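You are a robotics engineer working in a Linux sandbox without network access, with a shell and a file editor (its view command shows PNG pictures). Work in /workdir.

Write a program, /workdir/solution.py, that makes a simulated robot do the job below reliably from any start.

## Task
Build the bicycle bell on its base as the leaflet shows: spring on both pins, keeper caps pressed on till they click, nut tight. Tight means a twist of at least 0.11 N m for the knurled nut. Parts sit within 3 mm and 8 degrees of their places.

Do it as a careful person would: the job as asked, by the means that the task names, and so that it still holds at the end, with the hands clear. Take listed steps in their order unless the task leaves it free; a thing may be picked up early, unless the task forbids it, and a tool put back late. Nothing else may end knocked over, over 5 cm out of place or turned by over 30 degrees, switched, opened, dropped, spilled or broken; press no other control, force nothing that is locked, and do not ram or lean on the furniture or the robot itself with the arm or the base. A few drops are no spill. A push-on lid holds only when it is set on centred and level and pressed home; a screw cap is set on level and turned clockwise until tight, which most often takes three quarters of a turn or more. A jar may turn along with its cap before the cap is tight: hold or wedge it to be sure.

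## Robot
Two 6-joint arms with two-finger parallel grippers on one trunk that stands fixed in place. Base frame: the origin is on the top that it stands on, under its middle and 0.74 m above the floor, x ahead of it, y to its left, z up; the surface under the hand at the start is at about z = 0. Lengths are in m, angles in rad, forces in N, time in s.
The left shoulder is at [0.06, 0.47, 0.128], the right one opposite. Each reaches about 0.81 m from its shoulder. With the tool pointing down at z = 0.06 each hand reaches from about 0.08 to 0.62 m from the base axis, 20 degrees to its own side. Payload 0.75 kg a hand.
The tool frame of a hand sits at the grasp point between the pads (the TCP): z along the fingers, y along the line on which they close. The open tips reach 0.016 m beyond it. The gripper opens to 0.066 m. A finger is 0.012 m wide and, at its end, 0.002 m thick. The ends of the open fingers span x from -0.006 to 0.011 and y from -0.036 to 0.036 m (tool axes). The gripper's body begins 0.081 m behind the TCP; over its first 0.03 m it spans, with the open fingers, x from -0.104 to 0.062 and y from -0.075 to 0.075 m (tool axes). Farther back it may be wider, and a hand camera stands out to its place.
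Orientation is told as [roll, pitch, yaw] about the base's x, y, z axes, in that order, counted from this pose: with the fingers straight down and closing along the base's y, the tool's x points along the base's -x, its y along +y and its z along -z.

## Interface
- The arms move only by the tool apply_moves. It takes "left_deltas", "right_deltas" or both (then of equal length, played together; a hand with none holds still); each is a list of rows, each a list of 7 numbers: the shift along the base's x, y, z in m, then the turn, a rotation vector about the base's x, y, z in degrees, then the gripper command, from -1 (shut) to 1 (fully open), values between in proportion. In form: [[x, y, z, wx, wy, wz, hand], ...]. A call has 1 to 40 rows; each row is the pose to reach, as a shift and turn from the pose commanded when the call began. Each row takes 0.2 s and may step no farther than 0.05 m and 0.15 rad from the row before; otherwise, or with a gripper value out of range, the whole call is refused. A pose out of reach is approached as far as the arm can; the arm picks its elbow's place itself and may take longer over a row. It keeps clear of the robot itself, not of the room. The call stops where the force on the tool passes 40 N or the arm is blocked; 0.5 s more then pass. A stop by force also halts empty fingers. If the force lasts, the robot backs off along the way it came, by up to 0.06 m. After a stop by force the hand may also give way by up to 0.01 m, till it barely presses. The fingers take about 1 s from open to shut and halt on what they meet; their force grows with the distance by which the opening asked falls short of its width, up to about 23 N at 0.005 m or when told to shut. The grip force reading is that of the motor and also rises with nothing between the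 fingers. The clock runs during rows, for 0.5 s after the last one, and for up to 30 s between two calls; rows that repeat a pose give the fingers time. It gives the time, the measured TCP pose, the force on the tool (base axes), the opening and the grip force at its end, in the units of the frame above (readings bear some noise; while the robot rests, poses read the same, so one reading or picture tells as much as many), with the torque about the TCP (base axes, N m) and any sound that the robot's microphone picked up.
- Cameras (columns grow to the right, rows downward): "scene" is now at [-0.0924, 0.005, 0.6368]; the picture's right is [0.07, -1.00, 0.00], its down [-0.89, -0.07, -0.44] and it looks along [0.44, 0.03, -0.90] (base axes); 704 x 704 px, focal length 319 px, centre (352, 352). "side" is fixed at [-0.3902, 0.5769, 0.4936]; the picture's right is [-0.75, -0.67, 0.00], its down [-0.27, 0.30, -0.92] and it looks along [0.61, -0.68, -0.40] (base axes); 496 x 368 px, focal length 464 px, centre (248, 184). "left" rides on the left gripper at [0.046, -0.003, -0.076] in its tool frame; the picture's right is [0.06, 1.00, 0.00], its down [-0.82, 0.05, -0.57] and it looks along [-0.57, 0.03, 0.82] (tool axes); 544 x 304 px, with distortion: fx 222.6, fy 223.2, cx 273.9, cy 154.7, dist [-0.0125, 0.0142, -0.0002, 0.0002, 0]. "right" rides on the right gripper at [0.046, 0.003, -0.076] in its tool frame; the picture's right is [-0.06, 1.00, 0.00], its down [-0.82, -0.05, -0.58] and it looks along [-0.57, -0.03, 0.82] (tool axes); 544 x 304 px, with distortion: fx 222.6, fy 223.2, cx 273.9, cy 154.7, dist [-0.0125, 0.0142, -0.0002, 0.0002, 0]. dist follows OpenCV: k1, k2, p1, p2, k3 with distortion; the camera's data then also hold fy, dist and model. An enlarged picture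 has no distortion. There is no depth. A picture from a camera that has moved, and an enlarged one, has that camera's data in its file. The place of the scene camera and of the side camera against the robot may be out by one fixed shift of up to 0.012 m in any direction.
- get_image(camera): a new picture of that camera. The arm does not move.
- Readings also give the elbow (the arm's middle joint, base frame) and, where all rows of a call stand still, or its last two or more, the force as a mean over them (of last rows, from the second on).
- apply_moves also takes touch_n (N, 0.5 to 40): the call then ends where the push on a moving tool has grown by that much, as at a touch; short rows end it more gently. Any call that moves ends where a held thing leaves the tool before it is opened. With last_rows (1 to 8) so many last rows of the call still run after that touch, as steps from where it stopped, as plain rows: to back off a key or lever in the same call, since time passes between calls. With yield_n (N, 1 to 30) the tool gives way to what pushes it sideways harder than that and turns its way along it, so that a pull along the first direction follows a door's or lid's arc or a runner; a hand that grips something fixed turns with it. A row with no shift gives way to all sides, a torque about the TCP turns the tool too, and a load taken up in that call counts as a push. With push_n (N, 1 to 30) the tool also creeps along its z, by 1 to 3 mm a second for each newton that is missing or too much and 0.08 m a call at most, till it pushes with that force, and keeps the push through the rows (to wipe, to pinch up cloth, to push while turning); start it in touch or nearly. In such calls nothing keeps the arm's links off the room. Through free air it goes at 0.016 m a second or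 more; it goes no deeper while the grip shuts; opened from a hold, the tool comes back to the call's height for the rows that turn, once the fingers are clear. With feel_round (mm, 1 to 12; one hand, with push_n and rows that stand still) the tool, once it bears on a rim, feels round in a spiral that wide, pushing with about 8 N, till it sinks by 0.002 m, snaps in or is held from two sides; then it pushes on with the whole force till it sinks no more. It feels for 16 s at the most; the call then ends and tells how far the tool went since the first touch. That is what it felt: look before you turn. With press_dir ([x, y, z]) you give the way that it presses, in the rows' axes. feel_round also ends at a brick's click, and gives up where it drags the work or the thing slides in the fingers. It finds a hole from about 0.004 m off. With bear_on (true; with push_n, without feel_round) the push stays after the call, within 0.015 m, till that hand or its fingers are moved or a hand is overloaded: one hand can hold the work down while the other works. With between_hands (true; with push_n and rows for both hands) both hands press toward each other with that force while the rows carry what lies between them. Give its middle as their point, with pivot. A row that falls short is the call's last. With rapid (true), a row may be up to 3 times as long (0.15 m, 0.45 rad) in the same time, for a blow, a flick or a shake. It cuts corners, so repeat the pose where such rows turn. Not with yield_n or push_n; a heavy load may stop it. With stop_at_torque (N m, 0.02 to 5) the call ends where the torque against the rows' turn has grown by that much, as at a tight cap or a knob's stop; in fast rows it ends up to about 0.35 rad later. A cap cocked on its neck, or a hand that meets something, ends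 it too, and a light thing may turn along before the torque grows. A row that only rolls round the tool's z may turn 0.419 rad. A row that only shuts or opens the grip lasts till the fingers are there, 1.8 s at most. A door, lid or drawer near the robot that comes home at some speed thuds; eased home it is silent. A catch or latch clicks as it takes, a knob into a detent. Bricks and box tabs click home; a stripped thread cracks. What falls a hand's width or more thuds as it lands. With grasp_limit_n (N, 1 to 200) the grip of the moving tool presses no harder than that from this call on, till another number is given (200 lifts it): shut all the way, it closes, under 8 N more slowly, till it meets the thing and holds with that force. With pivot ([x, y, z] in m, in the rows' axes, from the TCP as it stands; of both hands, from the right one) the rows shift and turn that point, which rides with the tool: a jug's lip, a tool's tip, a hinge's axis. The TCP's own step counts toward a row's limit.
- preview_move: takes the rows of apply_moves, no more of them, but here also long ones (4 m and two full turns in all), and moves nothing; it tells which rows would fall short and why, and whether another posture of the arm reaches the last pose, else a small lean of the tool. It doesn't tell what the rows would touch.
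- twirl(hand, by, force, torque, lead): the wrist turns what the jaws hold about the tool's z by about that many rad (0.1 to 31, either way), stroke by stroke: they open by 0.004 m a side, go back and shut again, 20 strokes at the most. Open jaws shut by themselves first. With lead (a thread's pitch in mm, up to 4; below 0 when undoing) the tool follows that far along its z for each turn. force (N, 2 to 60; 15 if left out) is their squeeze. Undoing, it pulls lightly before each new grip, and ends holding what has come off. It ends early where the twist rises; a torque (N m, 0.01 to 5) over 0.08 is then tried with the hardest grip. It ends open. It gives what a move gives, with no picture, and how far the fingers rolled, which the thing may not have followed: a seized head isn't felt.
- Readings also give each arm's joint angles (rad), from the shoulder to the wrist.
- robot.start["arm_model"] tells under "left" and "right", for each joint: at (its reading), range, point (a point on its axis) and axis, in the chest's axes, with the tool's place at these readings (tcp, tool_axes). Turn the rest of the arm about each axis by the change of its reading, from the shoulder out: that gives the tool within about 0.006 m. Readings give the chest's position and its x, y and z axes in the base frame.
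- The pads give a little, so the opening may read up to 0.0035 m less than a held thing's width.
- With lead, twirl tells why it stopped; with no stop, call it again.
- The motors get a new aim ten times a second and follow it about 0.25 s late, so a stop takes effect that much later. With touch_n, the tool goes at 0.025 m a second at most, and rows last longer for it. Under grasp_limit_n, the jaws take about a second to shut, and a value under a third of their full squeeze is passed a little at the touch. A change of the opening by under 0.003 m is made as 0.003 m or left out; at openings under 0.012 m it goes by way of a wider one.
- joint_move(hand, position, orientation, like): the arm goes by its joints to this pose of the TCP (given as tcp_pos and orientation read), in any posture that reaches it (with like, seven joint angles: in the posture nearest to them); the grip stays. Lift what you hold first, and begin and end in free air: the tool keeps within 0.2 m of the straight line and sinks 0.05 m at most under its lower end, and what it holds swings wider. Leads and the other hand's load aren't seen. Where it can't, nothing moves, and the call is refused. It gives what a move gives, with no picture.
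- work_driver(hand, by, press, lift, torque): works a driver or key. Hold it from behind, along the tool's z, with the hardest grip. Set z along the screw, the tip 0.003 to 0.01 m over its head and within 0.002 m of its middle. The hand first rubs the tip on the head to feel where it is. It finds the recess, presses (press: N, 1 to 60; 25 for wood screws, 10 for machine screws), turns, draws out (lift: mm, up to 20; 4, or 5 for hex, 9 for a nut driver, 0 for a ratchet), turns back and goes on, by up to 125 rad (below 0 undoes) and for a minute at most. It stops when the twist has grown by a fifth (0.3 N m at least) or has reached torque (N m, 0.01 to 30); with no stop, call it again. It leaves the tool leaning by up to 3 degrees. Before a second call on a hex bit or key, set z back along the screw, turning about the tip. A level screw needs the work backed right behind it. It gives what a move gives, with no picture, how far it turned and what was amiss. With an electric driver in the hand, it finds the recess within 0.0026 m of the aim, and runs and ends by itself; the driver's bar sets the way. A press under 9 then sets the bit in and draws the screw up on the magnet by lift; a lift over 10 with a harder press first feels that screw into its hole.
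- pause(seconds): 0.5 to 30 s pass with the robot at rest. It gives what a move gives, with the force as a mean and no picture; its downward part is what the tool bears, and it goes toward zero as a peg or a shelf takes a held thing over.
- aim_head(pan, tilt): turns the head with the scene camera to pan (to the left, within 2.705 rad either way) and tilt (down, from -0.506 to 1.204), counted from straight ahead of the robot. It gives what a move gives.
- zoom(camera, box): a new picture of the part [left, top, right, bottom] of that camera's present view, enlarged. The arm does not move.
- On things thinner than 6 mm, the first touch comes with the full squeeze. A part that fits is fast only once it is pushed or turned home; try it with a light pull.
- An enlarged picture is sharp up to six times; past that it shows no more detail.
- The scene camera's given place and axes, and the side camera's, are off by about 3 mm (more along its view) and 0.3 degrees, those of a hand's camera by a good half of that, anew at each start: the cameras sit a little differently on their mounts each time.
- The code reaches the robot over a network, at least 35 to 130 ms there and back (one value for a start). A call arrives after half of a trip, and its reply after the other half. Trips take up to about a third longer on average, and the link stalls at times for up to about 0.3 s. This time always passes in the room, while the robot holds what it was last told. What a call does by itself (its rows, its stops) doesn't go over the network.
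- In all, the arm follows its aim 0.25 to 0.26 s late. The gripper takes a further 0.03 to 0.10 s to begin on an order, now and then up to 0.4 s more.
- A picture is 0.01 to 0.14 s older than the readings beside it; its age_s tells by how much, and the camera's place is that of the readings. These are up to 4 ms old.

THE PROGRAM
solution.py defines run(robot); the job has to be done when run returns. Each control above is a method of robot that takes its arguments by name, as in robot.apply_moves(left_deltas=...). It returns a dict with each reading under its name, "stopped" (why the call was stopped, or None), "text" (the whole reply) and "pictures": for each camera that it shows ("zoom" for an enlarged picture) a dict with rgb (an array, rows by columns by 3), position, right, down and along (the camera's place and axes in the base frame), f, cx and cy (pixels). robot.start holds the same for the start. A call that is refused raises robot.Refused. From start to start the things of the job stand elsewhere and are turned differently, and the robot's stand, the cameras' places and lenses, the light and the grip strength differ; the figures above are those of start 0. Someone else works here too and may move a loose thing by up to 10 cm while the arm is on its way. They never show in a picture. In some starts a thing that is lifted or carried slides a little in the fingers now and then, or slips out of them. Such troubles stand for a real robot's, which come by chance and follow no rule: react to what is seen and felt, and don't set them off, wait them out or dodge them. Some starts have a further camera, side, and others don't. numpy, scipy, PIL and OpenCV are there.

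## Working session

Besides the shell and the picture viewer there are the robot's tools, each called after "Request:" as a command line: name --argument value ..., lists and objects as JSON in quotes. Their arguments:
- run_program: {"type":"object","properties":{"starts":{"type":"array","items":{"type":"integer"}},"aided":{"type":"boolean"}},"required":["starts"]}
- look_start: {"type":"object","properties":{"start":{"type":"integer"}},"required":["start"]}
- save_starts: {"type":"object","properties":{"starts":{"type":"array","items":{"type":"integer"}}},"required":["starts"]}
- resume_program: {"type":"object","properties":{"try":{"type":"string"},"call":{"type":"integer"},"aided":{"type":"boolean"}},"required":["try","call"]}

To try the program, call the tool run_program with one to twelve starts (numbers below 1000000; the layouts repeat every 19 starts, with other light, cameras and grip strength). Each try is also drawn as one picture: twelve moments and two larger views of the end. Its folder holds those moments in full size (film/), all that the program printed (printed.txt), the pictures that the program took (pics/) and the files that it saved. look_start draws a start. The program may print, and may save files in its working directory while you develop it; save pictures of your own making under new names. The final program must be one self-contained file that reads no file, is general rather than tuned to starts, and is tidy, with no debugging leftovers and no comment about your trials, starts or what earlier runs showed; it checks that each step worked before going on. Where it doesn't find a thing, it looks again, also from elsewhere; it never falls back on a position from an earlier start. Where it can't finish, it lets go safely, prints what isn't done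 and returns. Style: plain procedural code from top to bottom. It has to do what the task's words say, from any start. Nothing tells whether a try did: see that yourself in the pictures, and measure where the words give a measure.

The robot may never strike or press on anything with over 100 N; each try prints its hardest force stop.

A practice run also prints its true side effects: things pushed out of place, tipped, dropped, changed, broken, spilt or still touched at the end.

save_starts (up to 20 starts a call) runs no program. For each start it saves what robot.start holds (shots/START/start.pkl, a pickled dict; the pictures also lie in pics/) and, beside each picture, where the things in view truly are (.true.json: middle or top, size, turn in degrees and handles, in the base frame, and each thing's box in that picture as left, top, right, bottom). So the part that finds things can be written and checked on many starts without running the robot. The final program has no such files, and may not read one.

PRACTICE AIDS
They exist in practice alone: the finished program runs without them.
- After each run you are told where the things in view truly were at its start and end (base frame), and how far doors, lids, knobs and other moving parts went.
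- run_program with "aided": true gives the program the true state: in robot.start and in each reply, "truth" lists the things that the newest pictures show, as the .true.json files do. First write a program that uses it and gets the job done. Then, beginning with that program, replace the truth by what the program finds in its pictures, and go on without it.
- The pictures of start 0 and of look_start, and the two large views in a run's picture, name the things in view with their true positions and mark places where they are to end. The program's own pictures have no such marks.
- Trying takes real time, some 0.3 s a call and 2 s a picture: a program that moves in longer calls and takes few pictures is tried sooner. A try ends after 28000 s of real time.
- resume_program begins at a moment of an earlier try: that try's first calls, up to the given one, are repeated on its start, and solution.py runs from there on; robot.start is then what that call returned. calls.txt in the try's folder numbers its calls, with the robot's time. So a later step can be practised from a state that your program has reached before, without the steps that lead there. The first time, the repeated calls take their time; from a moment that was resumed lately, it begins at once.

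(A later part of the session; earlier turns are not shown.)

```bash
cd /workdir; cat src/90_run.py
```

```text
# ---------------------------------------------------------------- keeping track of the things

def new_world(robot):
    hands = {name: new_hand(robot, name) for name in ("left", "right")}
    lenses = {name: lens_of(robot.start["pictures"][name], hand["read"]) for name, hand in hands.items()}
    return dict(robot=robot, hands=hands, lenses=lenses, shift=np.zeros(3), parts=parts_in_order(), bell=None, troubled=False,
                fixed=[(robot_shape(hands.values()), np.eye(4))], boards=[gear_board_shape(), dome_board_shape()],
                leaflet=leaflet_shape(), stand=stand_shape(), dish=dish_shape(), post=post_shape(), crown=crown_shape())


def park_both(world):
    for hand in world["hands"].values():
        park(obstacles(standing(world)), hand)
    return True


def aim_head(world, pan, tilt):
    world["robot"].aim_head(pan=pan, tilt=tilt)
    world["lenses"]["scene"] = lens_of(world["robot"].get_image(camera="scene")["pictures"]["scene"])
    view = whole_table(world)
    learn_table(world, view)
    return view


def survey(world):
    """Finds the leaflet, the stand and the boards with the scene camera, from several places if need be."""
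    park_both(world)
    before = {id(shape): frame for shape, frame in world["fixed"]}
    for pan, tilt in ((0, 1.15), (0.5, 0.9), (-0.5, 0.9)):
        view = aim_head(world, pan, tilt)
        del world["fixed"][1:]
        leaflet = before.get(id(world["leaflet"]), find_leaflet(world, view))
        if leaflet is not None:
            world["fixed"].append((world["leaflet"], leaflet))
        if world["bell"] is None:
            world["bell"] = find_stand(world, view)
            if world["bell"] is None:
                continue
            world["shift"][2], world["bell"][2, 3] = DISH_HEIGHT - world["bell"][2, 3], DISH_HEIGHT
            view = whole_table(world)
        world["fixed"].append((world["stand"], world["bell"]))
        boards = [None, None]
        for index, shape in enumerate(world["boards"]):
            boards[index] = find_board(world, view, shape, before.get(id(shape)))
            if boards[index] is not None:
                world["fixed"].append((shape, boards[index]))
        if all(board is not None for board in boards):
            break
    require(world["bell"] is not None, "the stand was not found")
    return boards


def place_on_boards(world, boards):
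    for part in world["parts"]:
        if part["rest"] and boards[part["rest"][0]] is not None:
            part["peg"] = boards[part["rest"][0]] @ pose(np.array(part["rest"][1:]) * MM)
            if part["pegged"]:
                part["frame"], part["sure"] = part["peg"], True


def meet_bell(world, hand):
    """Takes a hand's first look at the bell, which tells how that hand truly leans."""
    for distance in (0.085, 0.11, 0.14):
        try:
            if look_from(world, [hand], world["bell"][:3, 3], distance):
                return sight_bell(world, hand, True)
        except Mishap as mishap:
            print("Looking at the bell again:", mishap)


def search(world, part):
    """Seeks a part with the scene camera, and then with the hands' cameras."""
    park_both(world)
    part["frame"] = None
    frame, like = max((seek_in(world, part, view) for view in table_views(world)), key=lambda item: item[1])
    ways = [world["bell"][:3, :3] @ spun(z=yaw)[:3, 0] for yaw in (90, 270, 180, 0)]
    middle = carry(world["bell"], [0.03, 0, 0.01 - DISH_HEIGHT])
    places = [(part["peg"][:3, 3], None, 0.45)] if part["pegged"] and part["peg"] is not None else []
    places += [(world["bell"][:3, 3], None, 0.45)] if world["parts"][0]["built"] else []
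    places += [(middle + 0.05 * way, way, 0.45) for way in sorted(ways, key=lambda way: -way[0])]
    places += [(np.array([x, y, 0.01]), None, 0.3) for y in (0.12, -0.12, 0.33, -0.33) for x in (0.12, 0.33)]
    for point, side, enough in places:
        if like > enough:
            break
        sighting = look_from(world, world["hands"].values(), point, 0.13, side)
        if sighting:
            frame, like = max((frame, like), seek_in(world, part, sighting[1]), key=lambda item: item[1])
    if like < 0.3 and part["decoys"]:
        # Nothing else is left, so the likeliest of the things that were turned down gets another chance.
        frame, like = max((frame, like), *part["decoys"], key=lambda item: item[1])
        part["decoys"], part["doubt"] = [], 0.7 * part["doubt"]
    require(like > 0.2, "it was not found")
    part["frame"], part["sure"] = frame, False


def inspect(world, part):
    """Makes sure, from close by, that a thing is the part and how it lies. In doubt, it looks again from elsewhere."""
    middle, lying = carry(part["frame"], part["middle"]), part["frame"]
    # How far the spring has rolled shows only when it is seen lengthwise.
    side, best = lying[:3, 0] if part["kind"] == "spring" else None, (lying, 0.0)
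    for reach in (0.016, 0.03):
        sighting = look_from(world, world["hands"].values(), middle, 0.07, side)
        if not sighting:
            break
        hand, view = sighting
        frame, like = identify(world, part, hand["name"], middle, reach)
        shift = (middle - carry(frame, part["middle"])) * [1, 1, 0]
        if norm(shift) < 0.012 and not view["placed"]:
            hand["offset"], frame = hand["offset"] + shift, shifted(frame, shift)
        best = max(best, (frame, like), key=lambda item: item[1])
        if like > 0.42:
            break
        side = turn(UP * 2) @ unit((view["frame"][:3, 3] - middle) * [1, 1, 0])
    if best[1] < part["doubt"]:
        part["decoys"].append((lying, best[1]))
        part["frame"] = None
        raise Mishap("what was taken for it is something else")
    part.update(frame=best[0], sure=True, pegged=on_peg(part, best[0]), decoys=[])


def find_again(world, part):
    """Finds a part that is not where it was. Its board may have been moved, or else the part alone."""
    place_on_boards(world, survey(world))
    search(world, part)


# ---------------------------------------------------------------- the job

def recover(world):
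    """After a mishap, frees the hands: a part that is still held is put down."""
    for hand in world["hands"].values():
        part = hand["held"]
        if hand["parked"]:
            continue
        if part:
            send(hand, [hand["command"]] * 3)
        if part and not grips(hand, part):
            part["frame"], hand["held"] = None, None
        if not hand["held"] and hand["opening"] < 0.0125:
            set_opening(hand, 0.0125, grasp_limit_n=200)
        retreat(hand)
        if hand["held"]:
            put_down(world, hand)


def make_sure(world, part):
    if part["frame"] is None:
        find_again(world, part)
    if not part["sure"]:
        inspect(world, part)


def relay(world, part):
    """Sets a part down where it can be taken better or, if no hand can take it, pushes it there."""
    plan = plan_relay(world, part)[1]
    if plan and len(part["failed"]) < 4:
        trace('== relay', part['name'], plan['hand']['name'], np.degrees(math.atan2(plan['grip'][2, 0], -plan['grip'][2, 2])))
        pick(world, part, plan)
        put_down(world, plan["hand"])
        return
    part["sure"], part["failed"] = False, []
    push = plan_shove(world, part)
    require(push, "no hand can take it")
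    trace('== shove', part['name'], push[0]['name'], push[2])
    shove(world, part, *push)


def make_way(world, nut):
    """Moves the nut at once if the dome would hem it in later. Tells whether that is settled."""
    trace_checkpoint(world, 'way')
    if nut["frame"] is None or norm((nut["frame"] - world["bell"])[:2, 3]) > 0.1:
        return True
    make_sure(world, nut)
    dome = nut["host"]
    lying, dome["frame"] = dome["frame"], seat_of(world, dome)
    cost, dome["frame"] = plan_direct(world, nut)[0], lying
    if cost > 4:
        relay(world, nut)
    return True


def bring_to_seat(world, part):
    """Takes a part to its seat or, if no grip leads there, a step of the way."""
    make_sure(world, part)
    plan = plan_direct(world, part)[1]
    if plan is None:
        relay(world, part)
        return
    trace('== plan', part['name'], plan['hand']['name'], np.degrees(math.atan2(plan['grip'][2, 0], -plan['grip'][2, 2])))
    if part["kind"] == "dome":
        rehearse(world, part, plan)
    pick(world, part, plan)
    plan["hand"]["turn"] = plan["seat_turn"]
    seat(world, plan["hand"])


def make_fast(world, part):
    """Does what a part needs once it is on its seat."""
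    if part["kind"] == "cap" and not part["fast"]:
        press_on(world, part)
    if part["kind"] == "nut":
        screw_on(world, part)
    if part["name"] in ("lever", "second cap"):
        turn_straight(world, part["host"] or part)


def finished(part):
    return part["fast"] if part["kind"] in ("cap", "nut") else part["built"]


def fit_on(world, part):
    """One try at fitting a part. Tells whether it is done."""
    trace_checkpoint(world, part['name'])
    if not part["built"]:
        bring_to_seat(world, part)
    if part["built"]:
        make_fast(world, part)
    return finished(part)


def persist(world, what, tries, step, *arguments):
    """Repeats a step till it tells that it is done. After a mishap, the hands are freed first."""
    for _ in range(tries):
        try:
            if world["troubled"]:
                recover(world)
                world["troubled"] = False
            if step(world, *arguments):
                return True
        except (Mishap, world["robot"].Refused) as mishap:
            print("Trouble with the %s: %s" % (what, mishap))
            trace('MISHAP', what, mishap)
            world["troubled"] = True
    return False


def prepare(world):
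    """Finds the things, and learns how each hand truly stands."""
    place_on_boards(world, survey(world))
    for hand in world["hands"].values():
        sight_fingers(world, hand)
    views = table_views(world)
    for part in world["parts"]:
        if part["frame"] is None:
            frame, like = max((seek_in(world, part, view) for view in views), key=lambda item: item[1])
            part["frame"] = frame if like > 0.3 else None
    for hand in world["hands"].values():
        meet_bell(world, hand)
    for part in world["parts"]:
        if part["frame"] is None:
            persist(world, part["name"], 1, search, part)
    return True


def run(robot):
    world = new_world(robot)
    if persist(world, "survey", 3, prepare):
        persist(world, "nut", 4, make_way, part_of(world, "nut"))
        for part in world["parts"]:
            if not persist(world, part["name"], 24, fit_on, part):
                break
    persist(world, "arms", 3, park_both)
    undone = [part["name"] for part in world["parts"] if not finished(part)]
    print("Not done: " + ", ".join(undone) if undone else "The bell is built.")
```

```bash
cd /workdir; cat src/60_see.py
```

```text
# ---------------------------------------------------------------- finding things

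WORK_AREA = np.array([[-0.06, -0.52], [0.56, 0.52]])
LEVELS = [DISH_HEIGHT, BOARD_TOP, 6 * MM, 0.0]


def lens_of(picture, tool=np.eye(4)):
    """A camera's lens, and its place on the tool or in the room."""
    return dict(mount=inverse(tool) @ prepared(picture)["frame"], f=picture["f"], cx=picture["cx"], cy=picture["cy"],
                size=np.array(picture["rgb"].shape[1::-1]), table=None)


def zoom_on(world, camera, points=None, spare=0.0):
    """An enlarged picture of the points and so much (m) around them, or the whole picture."""
    lens, hand = world["lenses"][camera], world["hands"].get(camera)
    mend = true_tool(hand) @ inverse(hand["read"]) if hand else pose(world["shift"])
    frame, size = mend @ (hand["read"] if hand else np.eye(4)) @ lens["mount"], lens["size"]
    low, high = np.zeros(2), size
    if points is not None:
        pixels = project(dict(lens, frame=frame), points).reshape(-1, 2)
        extra = spare * lens["f"] / norm(np.reshape(points, (-1, 3)).mean(0) - frame[:3, 3])
        low, high = (pixels.min(0) - extra).clip(0, size), (pixels.max(0) + extra).clip(0, size)
        sides = np.maximum(high - low, size / 6)
        low = ((low + high - sides) / 2).clip(0, size - sides)
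        high = low + sides
    view = prepared(world["robot"].zoom(camera=camera, box=np.r_[low, high].round().astype(int).tolist())["pictures"]["zoom"])
    view.update(frame=mend @ view["frame"], camera=camera)
    return view


def ground(view, height=0.0):
    """Where each pixel's line of sight meets a level plane, and whether that is in the work area."""
    pixels = np.stack(np.meshgrid(*map(np.arange, view["rgb"].shape[1::-1])), -1)
    points = at_height(view, pixels, height)
    inside = ((points[..., :2] > WORK_AREA[0]) & (points[..., :2] < WORK_AREA[1])).all(-1)
    return points, inside & ((points - view["frame"][:3, 3]) @ view["frame"][:3, 2] > 0)


def silhouette(view, placed, grow=0.0):
    """Mask of the pixels that the shapes cover, grown by so much (m)."""
    mask = np.zeros(view["rgb"].shape[:2], np.uint8)
    for shape, frame in placed:
        for solid in shape["solids"]:
            points = carry(frame, solid["skin"] if solid["radius"] > 0.1 else solid["corners"])
            depths = carry(inverse(view["frame"]), points)[:, 2]
            if (depths > 0.02).sum() > 2:
                hull = cv2.convexHull(project(view, points[depths > 0.02]).clip(-9000, 9000).round().astype(np.int32))
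                cv2.fillConvexPoly(mask, hull, 1)
                cv2.polylines(mask, [hull], True, 1, int(2 * grow * view["f"] / depths[depths > 0.02].mean()) + 1)
    return mask > 0


def tones(view):
    """Logarithms of red over green, of blue over green, and of the brightness."""
    logs = np.log(view["smooth"] + 4.0)
    return np.dstack([logs[..., 0] - logs[..., 1], logs[..., 2] - logs[..., 1], np.log(view["smooth"].mean(2) + 4.0)])


def learn_table(world, view):
    """Notes the table's colour in this camera; all other colours are told against it."""
    shades = tones(view)
    bare = ground(view)[1] & ~silhouette(view, standing(world)) & (shades[..., 0] > 0.1) & (shades[..., 2] > 3.8)
    lens = world["lenses"][view["camera"]]
    if bare.mean() > 0.05 or lens["table"] is None:
        lens["table"] = np.median(shades[bare], axis=0) if bare.any() else world["lenses"]["scene"]["table"]


def colour_mask(world, view, colour):
    red, blue, light = np.moveaxis(tones(view) - world["lenses"][view["camera"]]["table"], -1, 0)
    if colour == "red":
        return red > 0.4
    if colour == "blue":
        return (red < -0.45) & (blue > 0.5)
    if colour == "gold":
        return (blue < -0.42) & (red < 0.3)
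    grey = (blue - red > 0.24) & (blue - red < 0.95) & (blue > 0.06)
    return grey & (light > -0.1) if colour == "white" else grey & (light < -0.45) if colour == "black" else grey


def blobs(mask, smoothing=0):
    """The pixels of each patch of the mask, largest first."""
    mask = mask.astype(np.uint8)
    if smoothing:
        mask = cv2.morphologyEx(mask, cv2.MORPH_OPEN, np.ones((smoothing, smoothing), np.uint8))
    _, labels, stats, _ = cv2.connectedComponentsWithStats(mask)
    order = [index for index in np.argsort(-stats[:, 4]) if index and stats[index, 4] > 5]
    return [np.argwhere(labels == index)[:, ::-1] for index in order[:30]]


def area_of(view, pixels):
    """The area that a patch on the table turns toward the camera."""
    ray = at_height(view, pixels.mean(0), 0.01) - view["frame"][:3, 3]
    return len(pixels) * (ray @ view["frame"][:3, 2]) ** 3 / norm(ray) / view["f"] ** 2


def standing(world, but=None):
    """All that is known to stand on the table, as shapes with their frames."""
    held = [hand["held"] for hand in world["hands"].values()] + [but]
    return world["fixed"] + [(part["shape"], part["frame"]) for part in world["parts"]
                             if part["frame"] is not None and not any(part is other for other in held)]


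def find_leaflet(world, view):
    points, inside = ground(view)
    for pixels in blobs(colour_mask(world, view, "white") & inside & (points[..., 0] > 0.15), 3)[:3]:
        hull = cv2.convexHull(at_height(view, pixels, 0)[:, :2].astype(np.float32))
        hull = cv2.approxPolyDP(hull, 0.008, True)[:, 0]
        feet = [(a, b) for a, b in zip(hull, np.roll(hull, 1, 0)) if 0.3 < norm(a - b) < 0.5]
        if feet:
            first, second = min(feet, key=lambda ends: norm(ends[0] + ends[1]))
            inward = np.cross(UP, [*(first - second), 0])
            inward *= np.sign(inward[:2] @ (first + second))
            return pose([*(first + second) / 2, 0], turn(UP * math.atan2(inward[1], inward[0])))
    return None


def find_stand(world, view):
    """The bell's frame, sought around each blue patch that may be the stand's block."""
    shape, best = stand_shape(), (None, 0.0)
    for pixels in blobs(colour_mask(world, view, "blue") & ground(view)[1] & ~silhouette(view, world["fixed"], 8 * MM), 3)[:3]:
        block = at_height(view, pixels.mean(0), 0.055)
        close = zoom_on(world, view["camera"], block, 0.115)
        guesses = [pose([*block[:2], DISH_HEIGHT]) @ spun(z=yaw) @ pose([-0.062, 0, 0]) for yaw in range(0, 360, 6)]
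        best = max(best, locate(shape, guesses, [close], spread(20, 8, 0.3, 4), 0.025)[:2], key=lambda item: item[1])
    trace('stand', best[1])
    return best[0] if best[1] > 0.35 else None


def flat_on_table(view, frame):
    """A board's frame, levelled and moved along the line of sight onto the table."""
    top = at_height(view, project(view, carry(frame, BOARD_TOP * UP)), BOARD_TOP)
    return pose(top - BOARD_TOP * UP, turn(UP * math.radians(yaw_of(frame))))


def find_board(world, view, shape, before):
    """A board's frame: where it was before, or else sought by the pattern of the things on it and checked by its edges."""
    if before is not None:
        close = zoom_on(world, view["camera"], before[:3, 3], 0.15)
        seen, match, _ = locate(shape, [before], [close], spread(10, 1, 0.2, 2), 0.015)
        if match > 0.28:
            return flat_on_table(view, seen)
    mask = colour_mask(world, view, "grey") | colour_mask(world, view, "red")
    patches = blobs(mask & ground(view)[1] & ~silhouette(view, world["fixed"], 2 * MM))
    spots = [at_height(view, pixels.mean(0), 0.025)[:2] for pixels in patches if 3e-5 < area_of(view, pixels) < 2e-3]
    guesses = []
    for first, second in itertools.permutations(spots, 2):
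        for a, b in itertools.combinations(shape["marks"], 2):
            if abs(norm(first - second) - norm(a - b)) < 0.01:
                axes = turn(UP * (math.atan2(*(first - second)[::-1]) - math.atan2(*(a - b)[::-1])))
                frame = pose([*(first + second - axes[:2, :2] @ (a + b)) / 2, 0], axes)
                misses = np.linalg.norm((shape["marks"] @ axes[:2, :2].T + frame[:2, 3])[:, None] - spots, axis=2).min(1)
                guesses.append((np.exp(-(misses / 0.012) ** 2).sum(), frame))
    best, tried = (None, 0.0), []
    for score, guess in sorted(guesses, key=lambda item: -item[0]):
        if score > 2.2 and len(tried) < 4 and all(norm(gap(guess, other)[:3]) > 0.02 for other in tried):
            tried.append(guess)
            close = zoom_on(world, view["camera"], guess[:3, 3], 0.15)
            guesses = [guess @ spun(z=yaw) for yaw in (-4, -2, 0, 2, 4)]
            fit = locate(shape, guesses, [close], spread(10, 1, 0.2, 2), 0.015)
            trace('board', score, fit[1])
            best = max(best, (fit[0], fit[1] * score / 4), key=lambda item: item[1])
    return flat_on_table(view, best[0]) if best[1] > 0.2 else None


def support_under(world, view, pixel):
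    """The height of the level surface that a line of sight meets first: the dish, a board, the plate or the table."""
    blocks = obstacles([item for item in world["fixed"][1:] if item[0] is not world["leaflet"]])
    for height in LEVELS[:-1]:
        if room_for(blocks, at_height(view, [pixel], height + 6 * MM) - 8 * MM * UP)[0] < 0:
            return height
    return 0.0


def lying_poses(part):
    """The turns in which a part may have come to rest, in one list for each side that it may lie on."""
    if part["kind"] == "dome":
        return [[np.eye(4)] + [spun(z=yaw) @ spun(x=18) for yaw in range(0, 360, 45)]]
    if part["kind"] == "gear" or not part["period"]:
        phases = [spun(z=yaw) for yaw in ((0, 4, -4, 8) if part["period"] else (0,))]
        sideways = [[spun(z=quarter + yaw) @ spun(y=90) for yaw in range(0, 90, 18)] for quarter in range(0, 360, 90)]
        return [phases, [phase @ spun(y=180) for phase in phases], *sideways]
    rolls = dict(rotor=(0, 45, -45, 90, -90, 180), lever=(0, 180), spring=(0, 30, -30, 60, -60))[part["kind"]]
    sides = [spun(x=roll) for roll in rolls] + [spun(y=pitch) for pitch in (28, -28) if part["kind"] == "rotor"]
    return [[spun(z=yaw) @ side for yaw in range(0, part["period"], 12)] for side in sides]


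def finger_cover(hand):
    return fingers_shape(hand["opening"]), grip_frame(hand), 1.0 * MM


def covers_for(world, view, part):
    """What may hide a loose part in this view: the fingers before a hand's camera, the stand and what is built on it."""
    hand = world["hands"].get(view["camera"])
    built = [(other["shape"], other["frame"], 0.3 * MM) for other in world["parts"] if other["built"] and other is not part]
    return ([finger_cover(hand)] if hand else []) + [(world["stand"], world["bell"], 0.0)] + built


def unexplained(pixels, normals, known, scale):
    """For each edge point, whether no edge of a known thing runs there too. The scale is in pixels per m."""
    apart = pixels[:, None] - known[0]
    near = (np.abs((apart * known[1]).sum(2)) < 1.2 * MM * scale) & (np.linalg.norm(apart, axis=2) < 2.5 * MM * scale)
    return ~(near & (np.abs(normals @ known[1].T) > 0.9)).any(1)


def all_round(pixels, borne, scale):
    """The mean of how well the edge points are borne out, by length of edge, with the worst sides counted twice."""
    cells = np.unique(np.round(pixels / (1.2 * MM * scale)), axis=0, return_inverse=True)[1].ravel()
    weights = 1 / np.bincount(cells)[cells]
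    sides = (np.arctan2(*(pixels - np.average(pixels, 0, weights)).T) * 3 / np.pi + 3).astype(int)
    means = sorted(np.average(borne[sides == side], 0, weights[sides == side]) for side in set(sides))
    return 0.6 * np.average(borne, 0, weights) + 0.6 * np.mean(means[:2])


def likeness(world, view, part, frame, covers, known):
    """How well a fit is borne out: by edges that nothing else accounts for, by its colour, and by standing out."""
    placed, scale = [(part["shape"], frame)], view["f"] / norm((frame - view["frame"])[:3, 3])
    _, _, pixels, normals = seen_edges(part["shape"], frame, view, covers)
    seen = ~silhouette(view, [cover[:2] for cover in covers[:view["camera"] in world["hands"]]], MM)
    inside = silhouette(view, placed) & seen
    around = silhouette(view, placed, 4 * MM) & ~silhouette(view, placed, MM) & seen
    if min(inside.sum(), around.sum()) < 20 or len(pixels) < 12:
        return 0.0
    offsets, strengths = edge_peaks(view, pixels, normals, 4)
    borne = (strengths * np.exp(-0.5 * (offsets / 1.2) ** 2)).max(1)
    match = all_round(pixels, borne * (0.25 + 0.75 * unexplained(pixels, normals, known, scale)), scale)
    match *= min(1, 0.35 + len(pixels) / len(seen_edges(part["shape"], frame, view, border=-2000)[0]))
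    bore = part["shape"].get("bore")
    if bore and len(seen_edges(bore, frame, view, covers)[0]) > 20:
        match *= min(1.2, 0.5 + refine(bore, frame, [view], frame, spread(0.3, 0.3, 0.1, 0.1), covers, (1.5, 1.0))[1])
    if part["kind"] == "spring":
        match *= min(1, np.median(np.hypot(view["gx"], view["gy"]).sum(2)[inside]) / (6 * view["grain"]))
    if part["kind"] in ("lever", "rotor") and lean_of(frame) > 135:
        match *= 0.75
    shades, colour = tones(view), colour_mask(world, view, part["colour"])
    odd = np.linalg.norm((shades[inside] - np.median(shades[around], axis=0)) * [2, 2, 1], axis=1) > 0.3
    match *= min(1, 0.3 + 2 * odd.mean()) * min(1, (0.6 if part["colour"] == "grey" else 0.25) + 1.2 * colour[inside].mean())
    return match * (1 - 0.3 * colour[around].mean())


def settled(part, frame):
    """Of the frames in which a part looks the same: right side up and, if it is round, with its y level."""
    if part["kind"] in ("ring", "spring") and frame[2, 2] < 0:
        frame = frame @ pose(2 * part["middle"]) @ spun(x=180)
    if part["kind"] in ("cap", "nut") and lean_of(frame) < 25:
        frame = pose(carry(frame, part["middle"]) - part["middle"])
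    return frame if part["period"] else frame @ spun(z=math.degrees(math.atan2(frame[2, 1], frame[2, 0])))


def on_peg(part, frame):
    return part["peg"] is not None and norm((frame - part["peg"])[:3, 3] * [1, 1, 2]) < 7 * MM and lean_of(frame) < 15


def rested(world, part, frame, eye):
    """The frame, moved along the line of sight till the part lies on something. None if it can lie on nothing."""
    blocks, lowest = obstacles(world["fixed"]), carry(frame, part["corners"])[:, 2].min()
    if lowest > DISH_HEIGHT + 3 * MM and norm((frame - world["bell"])[:2, 3]) < 0.045:
        return frame
    ray = unit(carry(frame, part["middle"]) - eye)
    if part["peg"] is not None and lean_of(frame) < 15:
        result = shifted(frame, ray * (part["peg"] - frame)[2, 3] / ray[2])
        if on_peg(part, result):
            return result
    for level in sorted(LEVELS, key=lambda level: abs(level - lowest)):
        result = shifted(frame, ray * (level - lowest) / ray[2])
        x, y, z = carry(result, part["middle"])
        inner, under = room_for(blocks, np.array([[x, y, 0.3 * level + 0.7 * z], [x, y, level - 2 * MM]]))
        if inner > 0 > under and abs(level - lowest) < 0.03:
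            return result
    return None


def identify(world, part, camera, spot, reach):
    """Fits the part, in any way it may lie, to what shows near a spot. Gives its frame and the likeness."""
    view = zoom_on(world, camera, spot, part["radius"] + reach + 8 * MM)
    pixel, eye, covers, fits = project(view, spot), view["frame"][:3, 3], covers_for(world, view, part), []
    floor, depth = support_under(world, view, pixel), 12 if camera in world["hands"] else 4
    for turns in lying_poses(part):
        heights = [floor - carry(turned, part["corners"] - part["middle"])[:, 2].min() for turned in turns]
        guesses = [pose(at_height(view, pixel, height)) @ turned @ pose(-part["middle"]) for turned, height in zip(turns, heights)]
        fits += fits_near(part["shape"], guesses, [view], spread(15, depth, 10, 12), reach, covers, 3)
    if part["peg"] is not None and norm((carry(part["peg"], part["middle"]) - spot)[:2]) < reach + 0.015:
        fits += fits_near(part["shape"], [part["peg"]], [view], spread(15, depth / 3, 2, 8), 0.012, covers, 2)
    nearby = [item for item in standing(world, part)[1:] if norm((item[1][:3, 3] - spot)[:2]) < 0.2]
    known = seen_edges(dict(pieces=[(world["stand"], world["bell"])] + nearby), np.eye(4), view)[2:]
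    best = fits[0][0], 0.0
    for seen, match, _ in sorted(fits, key=lambda fit: -fit[1]):
        frame = rested(world, part, settled(part, seen), eye) if 1.5 * match > best[1] else None
        if frame is not None:
            # A fit that must be moved far along the line of sight is of the wrong size.
            stretch = norm(carry(frame, part["middle"]) - eye) / norm(carry(seen, part["middle"]) - eye)
            like = likeness(world, view, part, seen, covers, known) * math.exp(-((stretch - 1) / 0.12) ** 2)
            best = max(best, (frame, like), key=lambda item: item[1])
    trace_view('identify', view, [(part["shape"], best[0])], covers)
    trace_identify(world, part, view, spot, reach, *best)
    return best


def seek_in(world, part, view):
    """The best fit of a part among the patches of its colour that nothing known accounts for."""
    mask = colour_mask(world, view, part["colour"]) & ground(view, 0.01)[1]
    light, contrast = tones(view)[..., 2], {"grey": 1, "black": -1}.get(part["colour"], 0)
    fingers = [finger_cover(hand)[:2] for name, hand in world["hands"].items() if name == view["camera"]]
    for shape, frame in standing(world, part) + fingers:
        for solid in shape["solids"]:
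            region = silhouette(view, [(dict(solids=[solid]), frame)], (3 if contrast else 1) * MM + 0.05 * solid["radius"])
            if not solid.get("flat"):
                mask &= ~region
            elif contrast and shape is world["stand"] and region.any():
                mask &= ~region | (contrast * (light - np.median(light[region])) > 0.35)
    best = None, 0.0
    patches = blobs(cv2.morphologyEx(mask.astype(np.uint8), cv2.MORPH_CLOSE, np.ones((3, 3), np.uint8)), 2)
    spots = [at_height(view, pixels.mean(0), support_under(world, view, pixels.mean(0)) + 0.01)
             for pixels in patches if 0.1 < area_of(view, pixels) / part["radius"] ** 2 < 6]
    blocks = obstacles(world["fixed"])
    for spot in [spot for spot in spots if room_for(blocks, spot[None])[0] > 3 * MM
                 and all(norm((spot - carry(decoy, part["middle"]))[:2]) > 0.015 for decoy, _ in part["decoys"])][:5]:
        fit = identify(world, part, view["camera"], spot, 0.004 + 0.5 * part["radius"])
        best = max(best, fit, key=lambda item: item[1])
    return best


def whole_table(world):
    return zoom_on(world, "scene", [[x, y, 0] for x in WORK_AREA[:, 0] for y in WORK_AREA[:, 1]])


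def table_views(world):
    """The work area in three overlapping pictures of the scene camera."""
    return [zoom_on(world, "scene", [[x, y + side, 0] for x in WORK_AREA[:, 0] for side in (-0.19, 0.19)])
            for y in (0, 0.32, -0.32)]
```

```bash
cd /workdir; cat src/70_plan.py
```

```text
# ---------------------------------------------------------------- choosing hands and grips

HOVER = 0.035
SHOVE = 0.035
TILTS = (0, 12, -12, 24, -24, 36, -36, 48, -48)


def part_of(world, name):
    return next(part for part in world["parts"] if part["name"] == name)


def seat_of(world, part):
    """The frame in which a part is to end."""
    if part["kind"] == "spring":
        first = carry(part["host"]["frame"], np.array([*PIN_ON_LEVER, 3.1]) * MM)
        second = carry(world["bell"], np.array([*SPRING_PIN, 3.1]) * MM)
        return pose([*(first + second)[:2] / 2, second[2]], turn(UP * math.atan2(*(second - first)[1::-1])))
    host = part["host"]["frame"] if part["host"] else world["bell"]
    return pose(carry(host, np.array(part["seat"]) * MM), turn(UP * math.radians(yaw_of(host))))


def hover_over(world, part):
    """How far above its seat a part is brought first: well over the post."""
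    return max(part["entry"] + 0.025, DISH_HEIGHT + POST_HEIGHT + 0.015 - seat_of(world, part)[2, 3])


def wide_opening(part):
    return part["width"] + 0.010


def release_opening(part):
    return max(part["width"] + 0.005, 0.0125)


def grip_on(part, yaw, tilt, shallow=0.0):
    """A grip frame in the part's frame. A tilted hand holds with the lower corners of its fingertips."""
    sine, cosine = abs(math.sin(math.radians(tilt))), abs(math.cos(math.radians(tilt)))
    aside = 2.5 * MM * np.clip(math.sin(math.radians(2 * tilt)) / 0.75, -1, 1)
    deepest = part["band"] - part["floor"] - shallow
    depth = np.clip((deepest - (4.92 * MM - abs(aside)) * sine) / max(cosine, 0.1), min(deepest, 1.2 * MM), deepest)
    return pose([0, 0, part["band"]]) @ spun(z=yaw) @ spun(y=tilt) @ pose(rotation=DOWN) @ pose([aside, 0, depth])


def grips_for(part, tilts=TILTS):
    """The ways of holding a part, each with its cost."""
    return [((tilt / 35) ** 2 + 0.6 * shallow, grip_on(part, yaw, tilt, shallow * MM))
            for tilt in tilts for yaw in part["yaws"] for shallow in part["shallows"]]


def alike_turns(part):
    return [spun(z=yaw) for yaw in np.arange(0, 359, part["period"] or (15 if part["pegged"] else 7.5))]


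def reach_cost(hand, frame, rise):
    """The strain of working at a frame that is approached from so far above."""
    angles = arm_angles(hand, as_read(hand, frame))
    top = arm_angles(hand, as_read(hand, shifted(frame, rise * UP)), angles[4])
    if top[2] < 0.5 or abs(top[4]) < 0.25 or abs(top[3] - angles[3]) > 0.7 or (top != within_limits(hand, top)).any():
        return math.inf
    return strain(hand, angles)


def room_cost(blocks, hand, frame, opening, back, distance, flare=0.0):
    """The cost of the tightest place on the way to a frame. With flare, more room is wanted farther back."""
    cost = 0.0
    for step in np.linspace(3 * MM, distance, max(3, int(distance / 0.013) if flare else 0)):
        tips, body = clearance(blocks, shifted(frame, step * back), opening)
        if tips < 1.6 * MM or body < 6 * MM:
            return math.inf
        cost = max(cost, 400 * max(0, 4 * MM + flare * step - tips) + 50 * max(0, 0.03 - body))
    return cost if arm_clearance(blocks, hand, arm_angles(hand, as_read(hand, frame))) > 0 else math.inf


def mast_cost(frame, opening):
    """The cost of fingers near the mast's foot, which the arm shuns by readings that may be a centimetre off."""
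    corners = np.concatenate([finger_corners(opening, side, back) for side in (-1, 1) for back in (0, 15, 30, 45)])
    corners = carry(frame, corners * MM)
    return 700 * max(0, MAST_FOOT + 0.015 - np.linalg.norm(corners[corners[:, 2] < 0.045, :2], axis=1).min(initial=1))


def shows(world, hand, frame, spot):
    """Whether a spot on the table shows in the hand's camera when the fingertips are at this frame."""
    lens = world["lenses"][hand["name"]]
    eye = frame @ pose(-hand["tips"]) @ lens["mount"]
    pixel = project(dict(lens, frame=eye), spot)
    return ((pixel > 20) & (pixel < lens["size"] - 20)).all() and (
        spot[2] > DISH_HEIGHT or not hidden(world["stand"], world["bell"], eye[:3, 3], spot[None], 4 * MM)[0])


def approach(world, blocks, hand, frame, opening, slanted):
    """The cost and the way of coming to a frame on the table: from above, or else along the fingers."""
    if clearance(blocks, frame, opening)[0] > 0.1 * MM:
        ways = [(0.0, UP, HOVER), (0.5, -frame[:3, 2], 2 * HOVER)]
        for extra, back, distance in ways[:2 if slanted else 1]:
            # The hand arrives some millimetres off its aim, so it starts from where there is room for that.
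            while distance < 0.11 and min(clearance(blocks, shifted(frame, (distance + 0.02) * back), opening)) < 0.012:
                distance += 0.015
            if all(shows(world, hand, shifted(frame, step * back), frame[:3, 3] + 6 * MM * UP) for step in (0.01, distance + 0.02)):
                cost = room_cost(blocks, hand, frame, opening, back, distance, 0.05)
                if cost < math.inf:
                    return cost + extra + mast_cost(frame, opening), back, distance
    return math.inf, None, None


def plan_pick(world, blocks, hand, part, grip, bound=math.inf):
    """The cost of taking a part by this grip, and the way to do it. Ways that have failed cost more."""
    def finish_cost(choice):
        turned, opening = choice
        frame = part["frame"] @ turned @ grip
        if clearance(itself, frame, part["width"] + 2 * MM)[0] < 0:
            return math.inf, None
        cost, back, distance = approach(world, blocks, hand, frame, opening, not part["pegged"] or part["kind"] == "spring")
        return cost, dict(hand=hand, grip=turned @ grip, turned=turned, back=back, distance=distance, opening=opening)

    itself = obstacles([(part["shape"], part["frame"])])
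    options = []
    for turned in alike_turns(part):
        frame = part["frame"] @ turned @ grip
        if frame[2, 2] < -0.55:
            unlike = [norm(gap(frame, other)[3:]) for name, other in part["failed"] if name == hand["name"]]
            cost = reach_cost(hand, frame, HOVER) + 0.7 * len(unlike) * np.exp(-(np.array(unlike) / 0.35) ** 2).sum()
            options.append((cost, (turned, wide_opening(part))))
            if not part["pegged"]:
                options.append((cost + 0.9, (turned, release_opening(part))))
    return cheapest(options, finish_cost, bound)


def plan_seat(world, blocks, hand, part, grip, bound=math.inf):
    """The cost of seating a part that is held by this grip, and the turn in which to do it."""
    seat, rise, options = seat_of(world, part), hover_over(world, part), []
    for turned in alike_turns(part):
        frame = shifted(seat @ turned @ grip, part["entry"] * UP)
        options.append((reach_cost(hand, frame, rise - part["entry"]), turned))
    seat = shifted(seat, (part["drop"] - MM) * UP)
    return cheapest(options, lambda turned: (room_cost(blocks, hand, seat @ turned @ grip, release_opening(part), UP, rise), turned), bound)


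def plan_direct(world, part):
    """The best hand and grip for taking a part from where it lies straight to its seat."""
    around, others = obstacles(standing(world)), obstacles(standing(world, part))

    def finish_cost(choice):
        hand, grip = choice
        seat_cost, turned = plan_seat(world, others, hand, part, grip)
        pick_cost, plan = plan_pick(world, around, hand, part, grip) if seat_cost < math.inf else (math.inf, None)
        return seat_cost + pick_cost, plan and dict(plan, seat_turn=turned @ inverse(plan["turned"]))

    grips = grips_for(part, dict(nut=(0,), rotor=(*TILTS, 60, 72)).get(part["kind"], TILTS))
    return cheapest([(cost, (hand, grip)) for hand in world["hands"].values() for cost, grip in grips], finish_cost, 9)


def plan_turning(world, part):
    """The best hand and grip for turning a part where it sits."""
    blocks = obstacles(standing(world))
    options = [(cost + 0.3 * hand["parked"], (hand, grip)) for hand in world["hands"].values() for cost, grip in grips_for(part)]
    return cheapest(options, lambda choice: plan_pick(world, blocks, choice[0], part, choice[1]))[1]


def plan_press(world, part):
    """A hand and a grip frame for pressing on a cap with the shut fingertips."""
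    top, blocks, options = carry(part["frame"], [0, 0, part["corners"][:, 2].max()]), obstacles(standing(world, part)), []
    for hand, yaw, lean in itertools.product(world["hands"].values(), range(0, 360, 15), (0, 7, 14, 20)):
        frame = pose(top, facing(hand, pose(top))) @ spun(y=-lean) @ spun(z=yaw) @ pose(rotation=DOWN)
        cost = (lean / 10) ** 2 + abs(math.cos(math.radians(yaw))) * lean / 10 + 0.3 * hand["parked"]
        options.append((cost + reach_cost(hand, frame, HOVER), (hand, frame)))
    return cheapest(options, lambda choice: (room_cost(blocks, *choice, 0.0, UP, HOVER), choice))[1]


def plan_screwing(world, nut):
    """The hand that stands best upright over the nut, and its grip frame above it."""
    options = []
    for hand in world["hands"].values():
        frame = pose(seat_of(world, nut)[:3, 3], facing(hand, world["bell"]) @ DOWN)
        options.append((reach_cost(hand, frame, HOVER) + 0.3 * hand["parked"], hand, shifted(frame, HOVER * UP)))
    return min(options, key=lambda option: option[0])[1:]


def free_spots(world, blocks, part):
    """Level places with room for a part, those first that both hands reach."""
    grid = np.array([[x, y, z] for x in np.arange(0.08, 0.46, 0.02) for y in np.arange(-0.3, 0.31, 0.02) for z in (0, BOARD_TOP)])
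    ring = round_points(0, 0, part["radius"] + 0.012, 0, 12)
    spots = []
    for spot in grid:
        solid_below = spot[2] == 0 or room_for(blocks, spot + ring - 3 * MM * UP).max() < 0
        higher = blocks["points"][(blocks["points"][:, 2] > spot[2] + MM) & (blocks["points"][:, 2] < 0.05)]
        if solid_below and room_for(blocks, spot[None] + 4 * MM * UP)[0] > 0 and (
                np.linalg.norm((higher - spot)[:, :2], axis=1).min() > part["radius"] + 0.015):
            far = max(norm((spot - hand["shoulder"])[:2]) for hand in world["hands"].values())
            room = room_for(blocks, spot + np.array([[0, 0, 0.07], [0, 0, 0.11]])).min()
            spots.append((20 * max(0, far - 0.53) + 15 * max(0, 0.07 - room) + 5 * max(0, 0.11 - norm((spot - world["bell"][:3, 3])[:2])), spot))
    chosen = []
    for cost, spot in sorted(spots, key=lambda item: item[0]):
        if len(chosen) < 5 and all(norm(spot - other) > 0.05 for _, other in chosen):
            chosen.append((cost, spot))
    return chosen


def plan_place(blocks, spots, hand, part, grip):
    """The cost and the frame of setting down a part held by this grip: upright, or from upside down on its side."""
    yaw, tilt = math.degrees(math.atan2(-grip[0, 1], grip[1, 1])), math.degrees(math.atan2(grip[2, 0], -grip[2, 2]))
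    options = []
    leans = (0,) if part["kind"] == "rotor" and abs(tilt) < 110 else (0, 10, 20, 30)
    for (spot_cost, spot), heading, rest in itertools.product(spots, range(0, 360, 20), leans):
        ending = -math.copysign(rest + (90 if abs(tilt) > 110 else 0), tilt)
        turned = spun(z=heading) @ spun(y=ending) @ spun(z=-yaw)
        corners = carry(turned, part["corners"] - part["middle"])
        place = pose(spot - corners[:, 2].min() * UP) @ turned @ pose(-part["middle"])
        options.append((spot_cost + (rest / 12) ** 2 + reach_cost(hand, place @ grip, HOVER), place))
    return cheapest(options, lambda place: (room_cost(blocks, hand, place @ grip, wide_opening(part), UP, HOVER), place))


def plan_relay(world, part):
    """The best way of taking a part to set it down where it can be taken better."""
    around, others = obstacles(standing(world)), obstacles(standing(world, part))
    spots = free_spots(world, others, part)
    tilts = (116, -116, 128, -128, 140, -140) if lean_of(part["frame"]) > 135 else range(-72, 73, 6)

    def finish_cost(choice):
        hand, grip = choice
        pick_cost, plan = plan_pick(world, around, hand, part, grip)
        return pick_cost + (plan_place(others, spots, hand, part, grip)[0] if plan else 0), plan

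    return cheapest([(0.3 * cost, (hand, grip)) for hand in world["hands"].values() for cost, grip in grips_for(part, tilts)], finish_cost)


def crowding(blocks, part, spot, level):
    """How much stands beside and above a part that lies at a spot."""
    beside = room_for(blocks, round_points(*spot, part["radius"] + 0.01, level + 4 * MM, 12))
    above = room_for(blocks, np.array([[*spot, z] for z in (0.06, 0.08, 0.11)]))
    return 0.3 * (beside < 0).sum() + 100 * max(0, 0.045 - above.min())


def plan_shove(world, part):
    """A hand, a grip frame and a shift with which the shut fingertips push a hemmed-in part into the open."""
    others, around = obstacles(standing(world, part)), obstacles(standing(world))
    skin, middle = obstacles([(part["shape"], part["frame"])])["points"], carry(part["frame"], part["middle"])
    level, options = skin[:, 2].min(), []
    slants = [(0, 0), *itertools.product((12, 24, 36, 48), range(-90, 91, 30))]
    for heading in range(0, 360, 15):
        way = spun(z=heading)[:3, 0]
        if min(room_for(others, skin[::4] + share * SHOVE * way + 2 * MM * UP).min() for share in (0.3, 0.6, 1)) < 0:
            continue
        end = (middle + SHOVE * way)[:2]
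        crowded = crowding(others, part, end, level)
        if crowded > 0.9 * crowding(others, part, middle[:2], level):
            continue
        far = min(norm(end - hand["shoulder"][:2]) for hand in world["hands"].values())
        start = middle - way * (((middle - skin[skin[:, 2] < level + 0.012]) @ way).max() + 9 * MM)
        for (lean, sway), yaw in itertools.product(slants, range(0, 360, 30)):
            axes = spun(z=heading + sway) @ spun(y=-lean) @ spun(z=yaw - sway) @ pose(rotation=DOWN)
            frame = shifted(axes, [*start[:2], level + 1.5 * MM + 5 * MM * abs(axes[2, 0])])
            cost = crowded + 40 * max(0, far - 0.52) + (lean / 40) ** 2 + 0.5 * (yaw % 90 > 0)
            options += [(cost, (hand, frame, SHOVE * way)) for hand in world["hands"].values()]

    def finish_cost(choice):
        hand, frame, shift = choice
        cost = 0.0
        for blocks, place in ((around, frame), (others, shifted(frame, shift))):
            cost += reach_cost(hand, place, HOVER) / 2 + mast_cost(place, 0.0)
            if cost < math.inf:
                cost += room_cost(blocks, hand, place, 0.0, -frame[:3, 2], 2 * HOVER)
        return cost, choice

    return cheapest(options, finish_cost)[1]


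def plan_lookout(world, hands, point, distance, side=None):
    """A hand and a grip frame from which its camera sees a point, if possible from a given side."""
    placed = standing(world)
    blocks, options = obstacles(placed), []
    for hand, yaw, tilt in itertools.product(hands, range(0, 360, 20), (0, 15, -15, 30, -30, 45, -45)):
        frame = pose(point) @ spun(z=yaw) @ spun(y=tilt) @ pose(rotation=DOWN) @ pose([0, 0, -distance])
        eye = carry(frame @ pose(-hand["tips"]), world["lenses"][hand["name"]]["mount"][:3, 3])
        slant = 0 if side is None else 3 * norm(unit(eye - point)[:2] - 0.45 * side[:2])
        options.append((reach_cost(hand, frame, 0.01) + (tilt / 35) ** 2 + slant + 0.3 * hand["parked"], (hand, frame, eye)))

    def finish_cost(choice):
        hand, frame, eye = choice
        room = travel_room(blocks, hand, arm_angles(hand, as_read(hand, frame)))
        blind = any(hidden(shape, place, eye, np.array([point + 0.06 * UP * (point[2] > 0.05)]), 4 * MM)[0] for shape, place in world["fixed"])
        return math.inf if room < 0.015 else 3 * blind + 60 * max(0, 0.035 - room), (hand, frame)

    return cheapest(options, finish_cost)[1]
```

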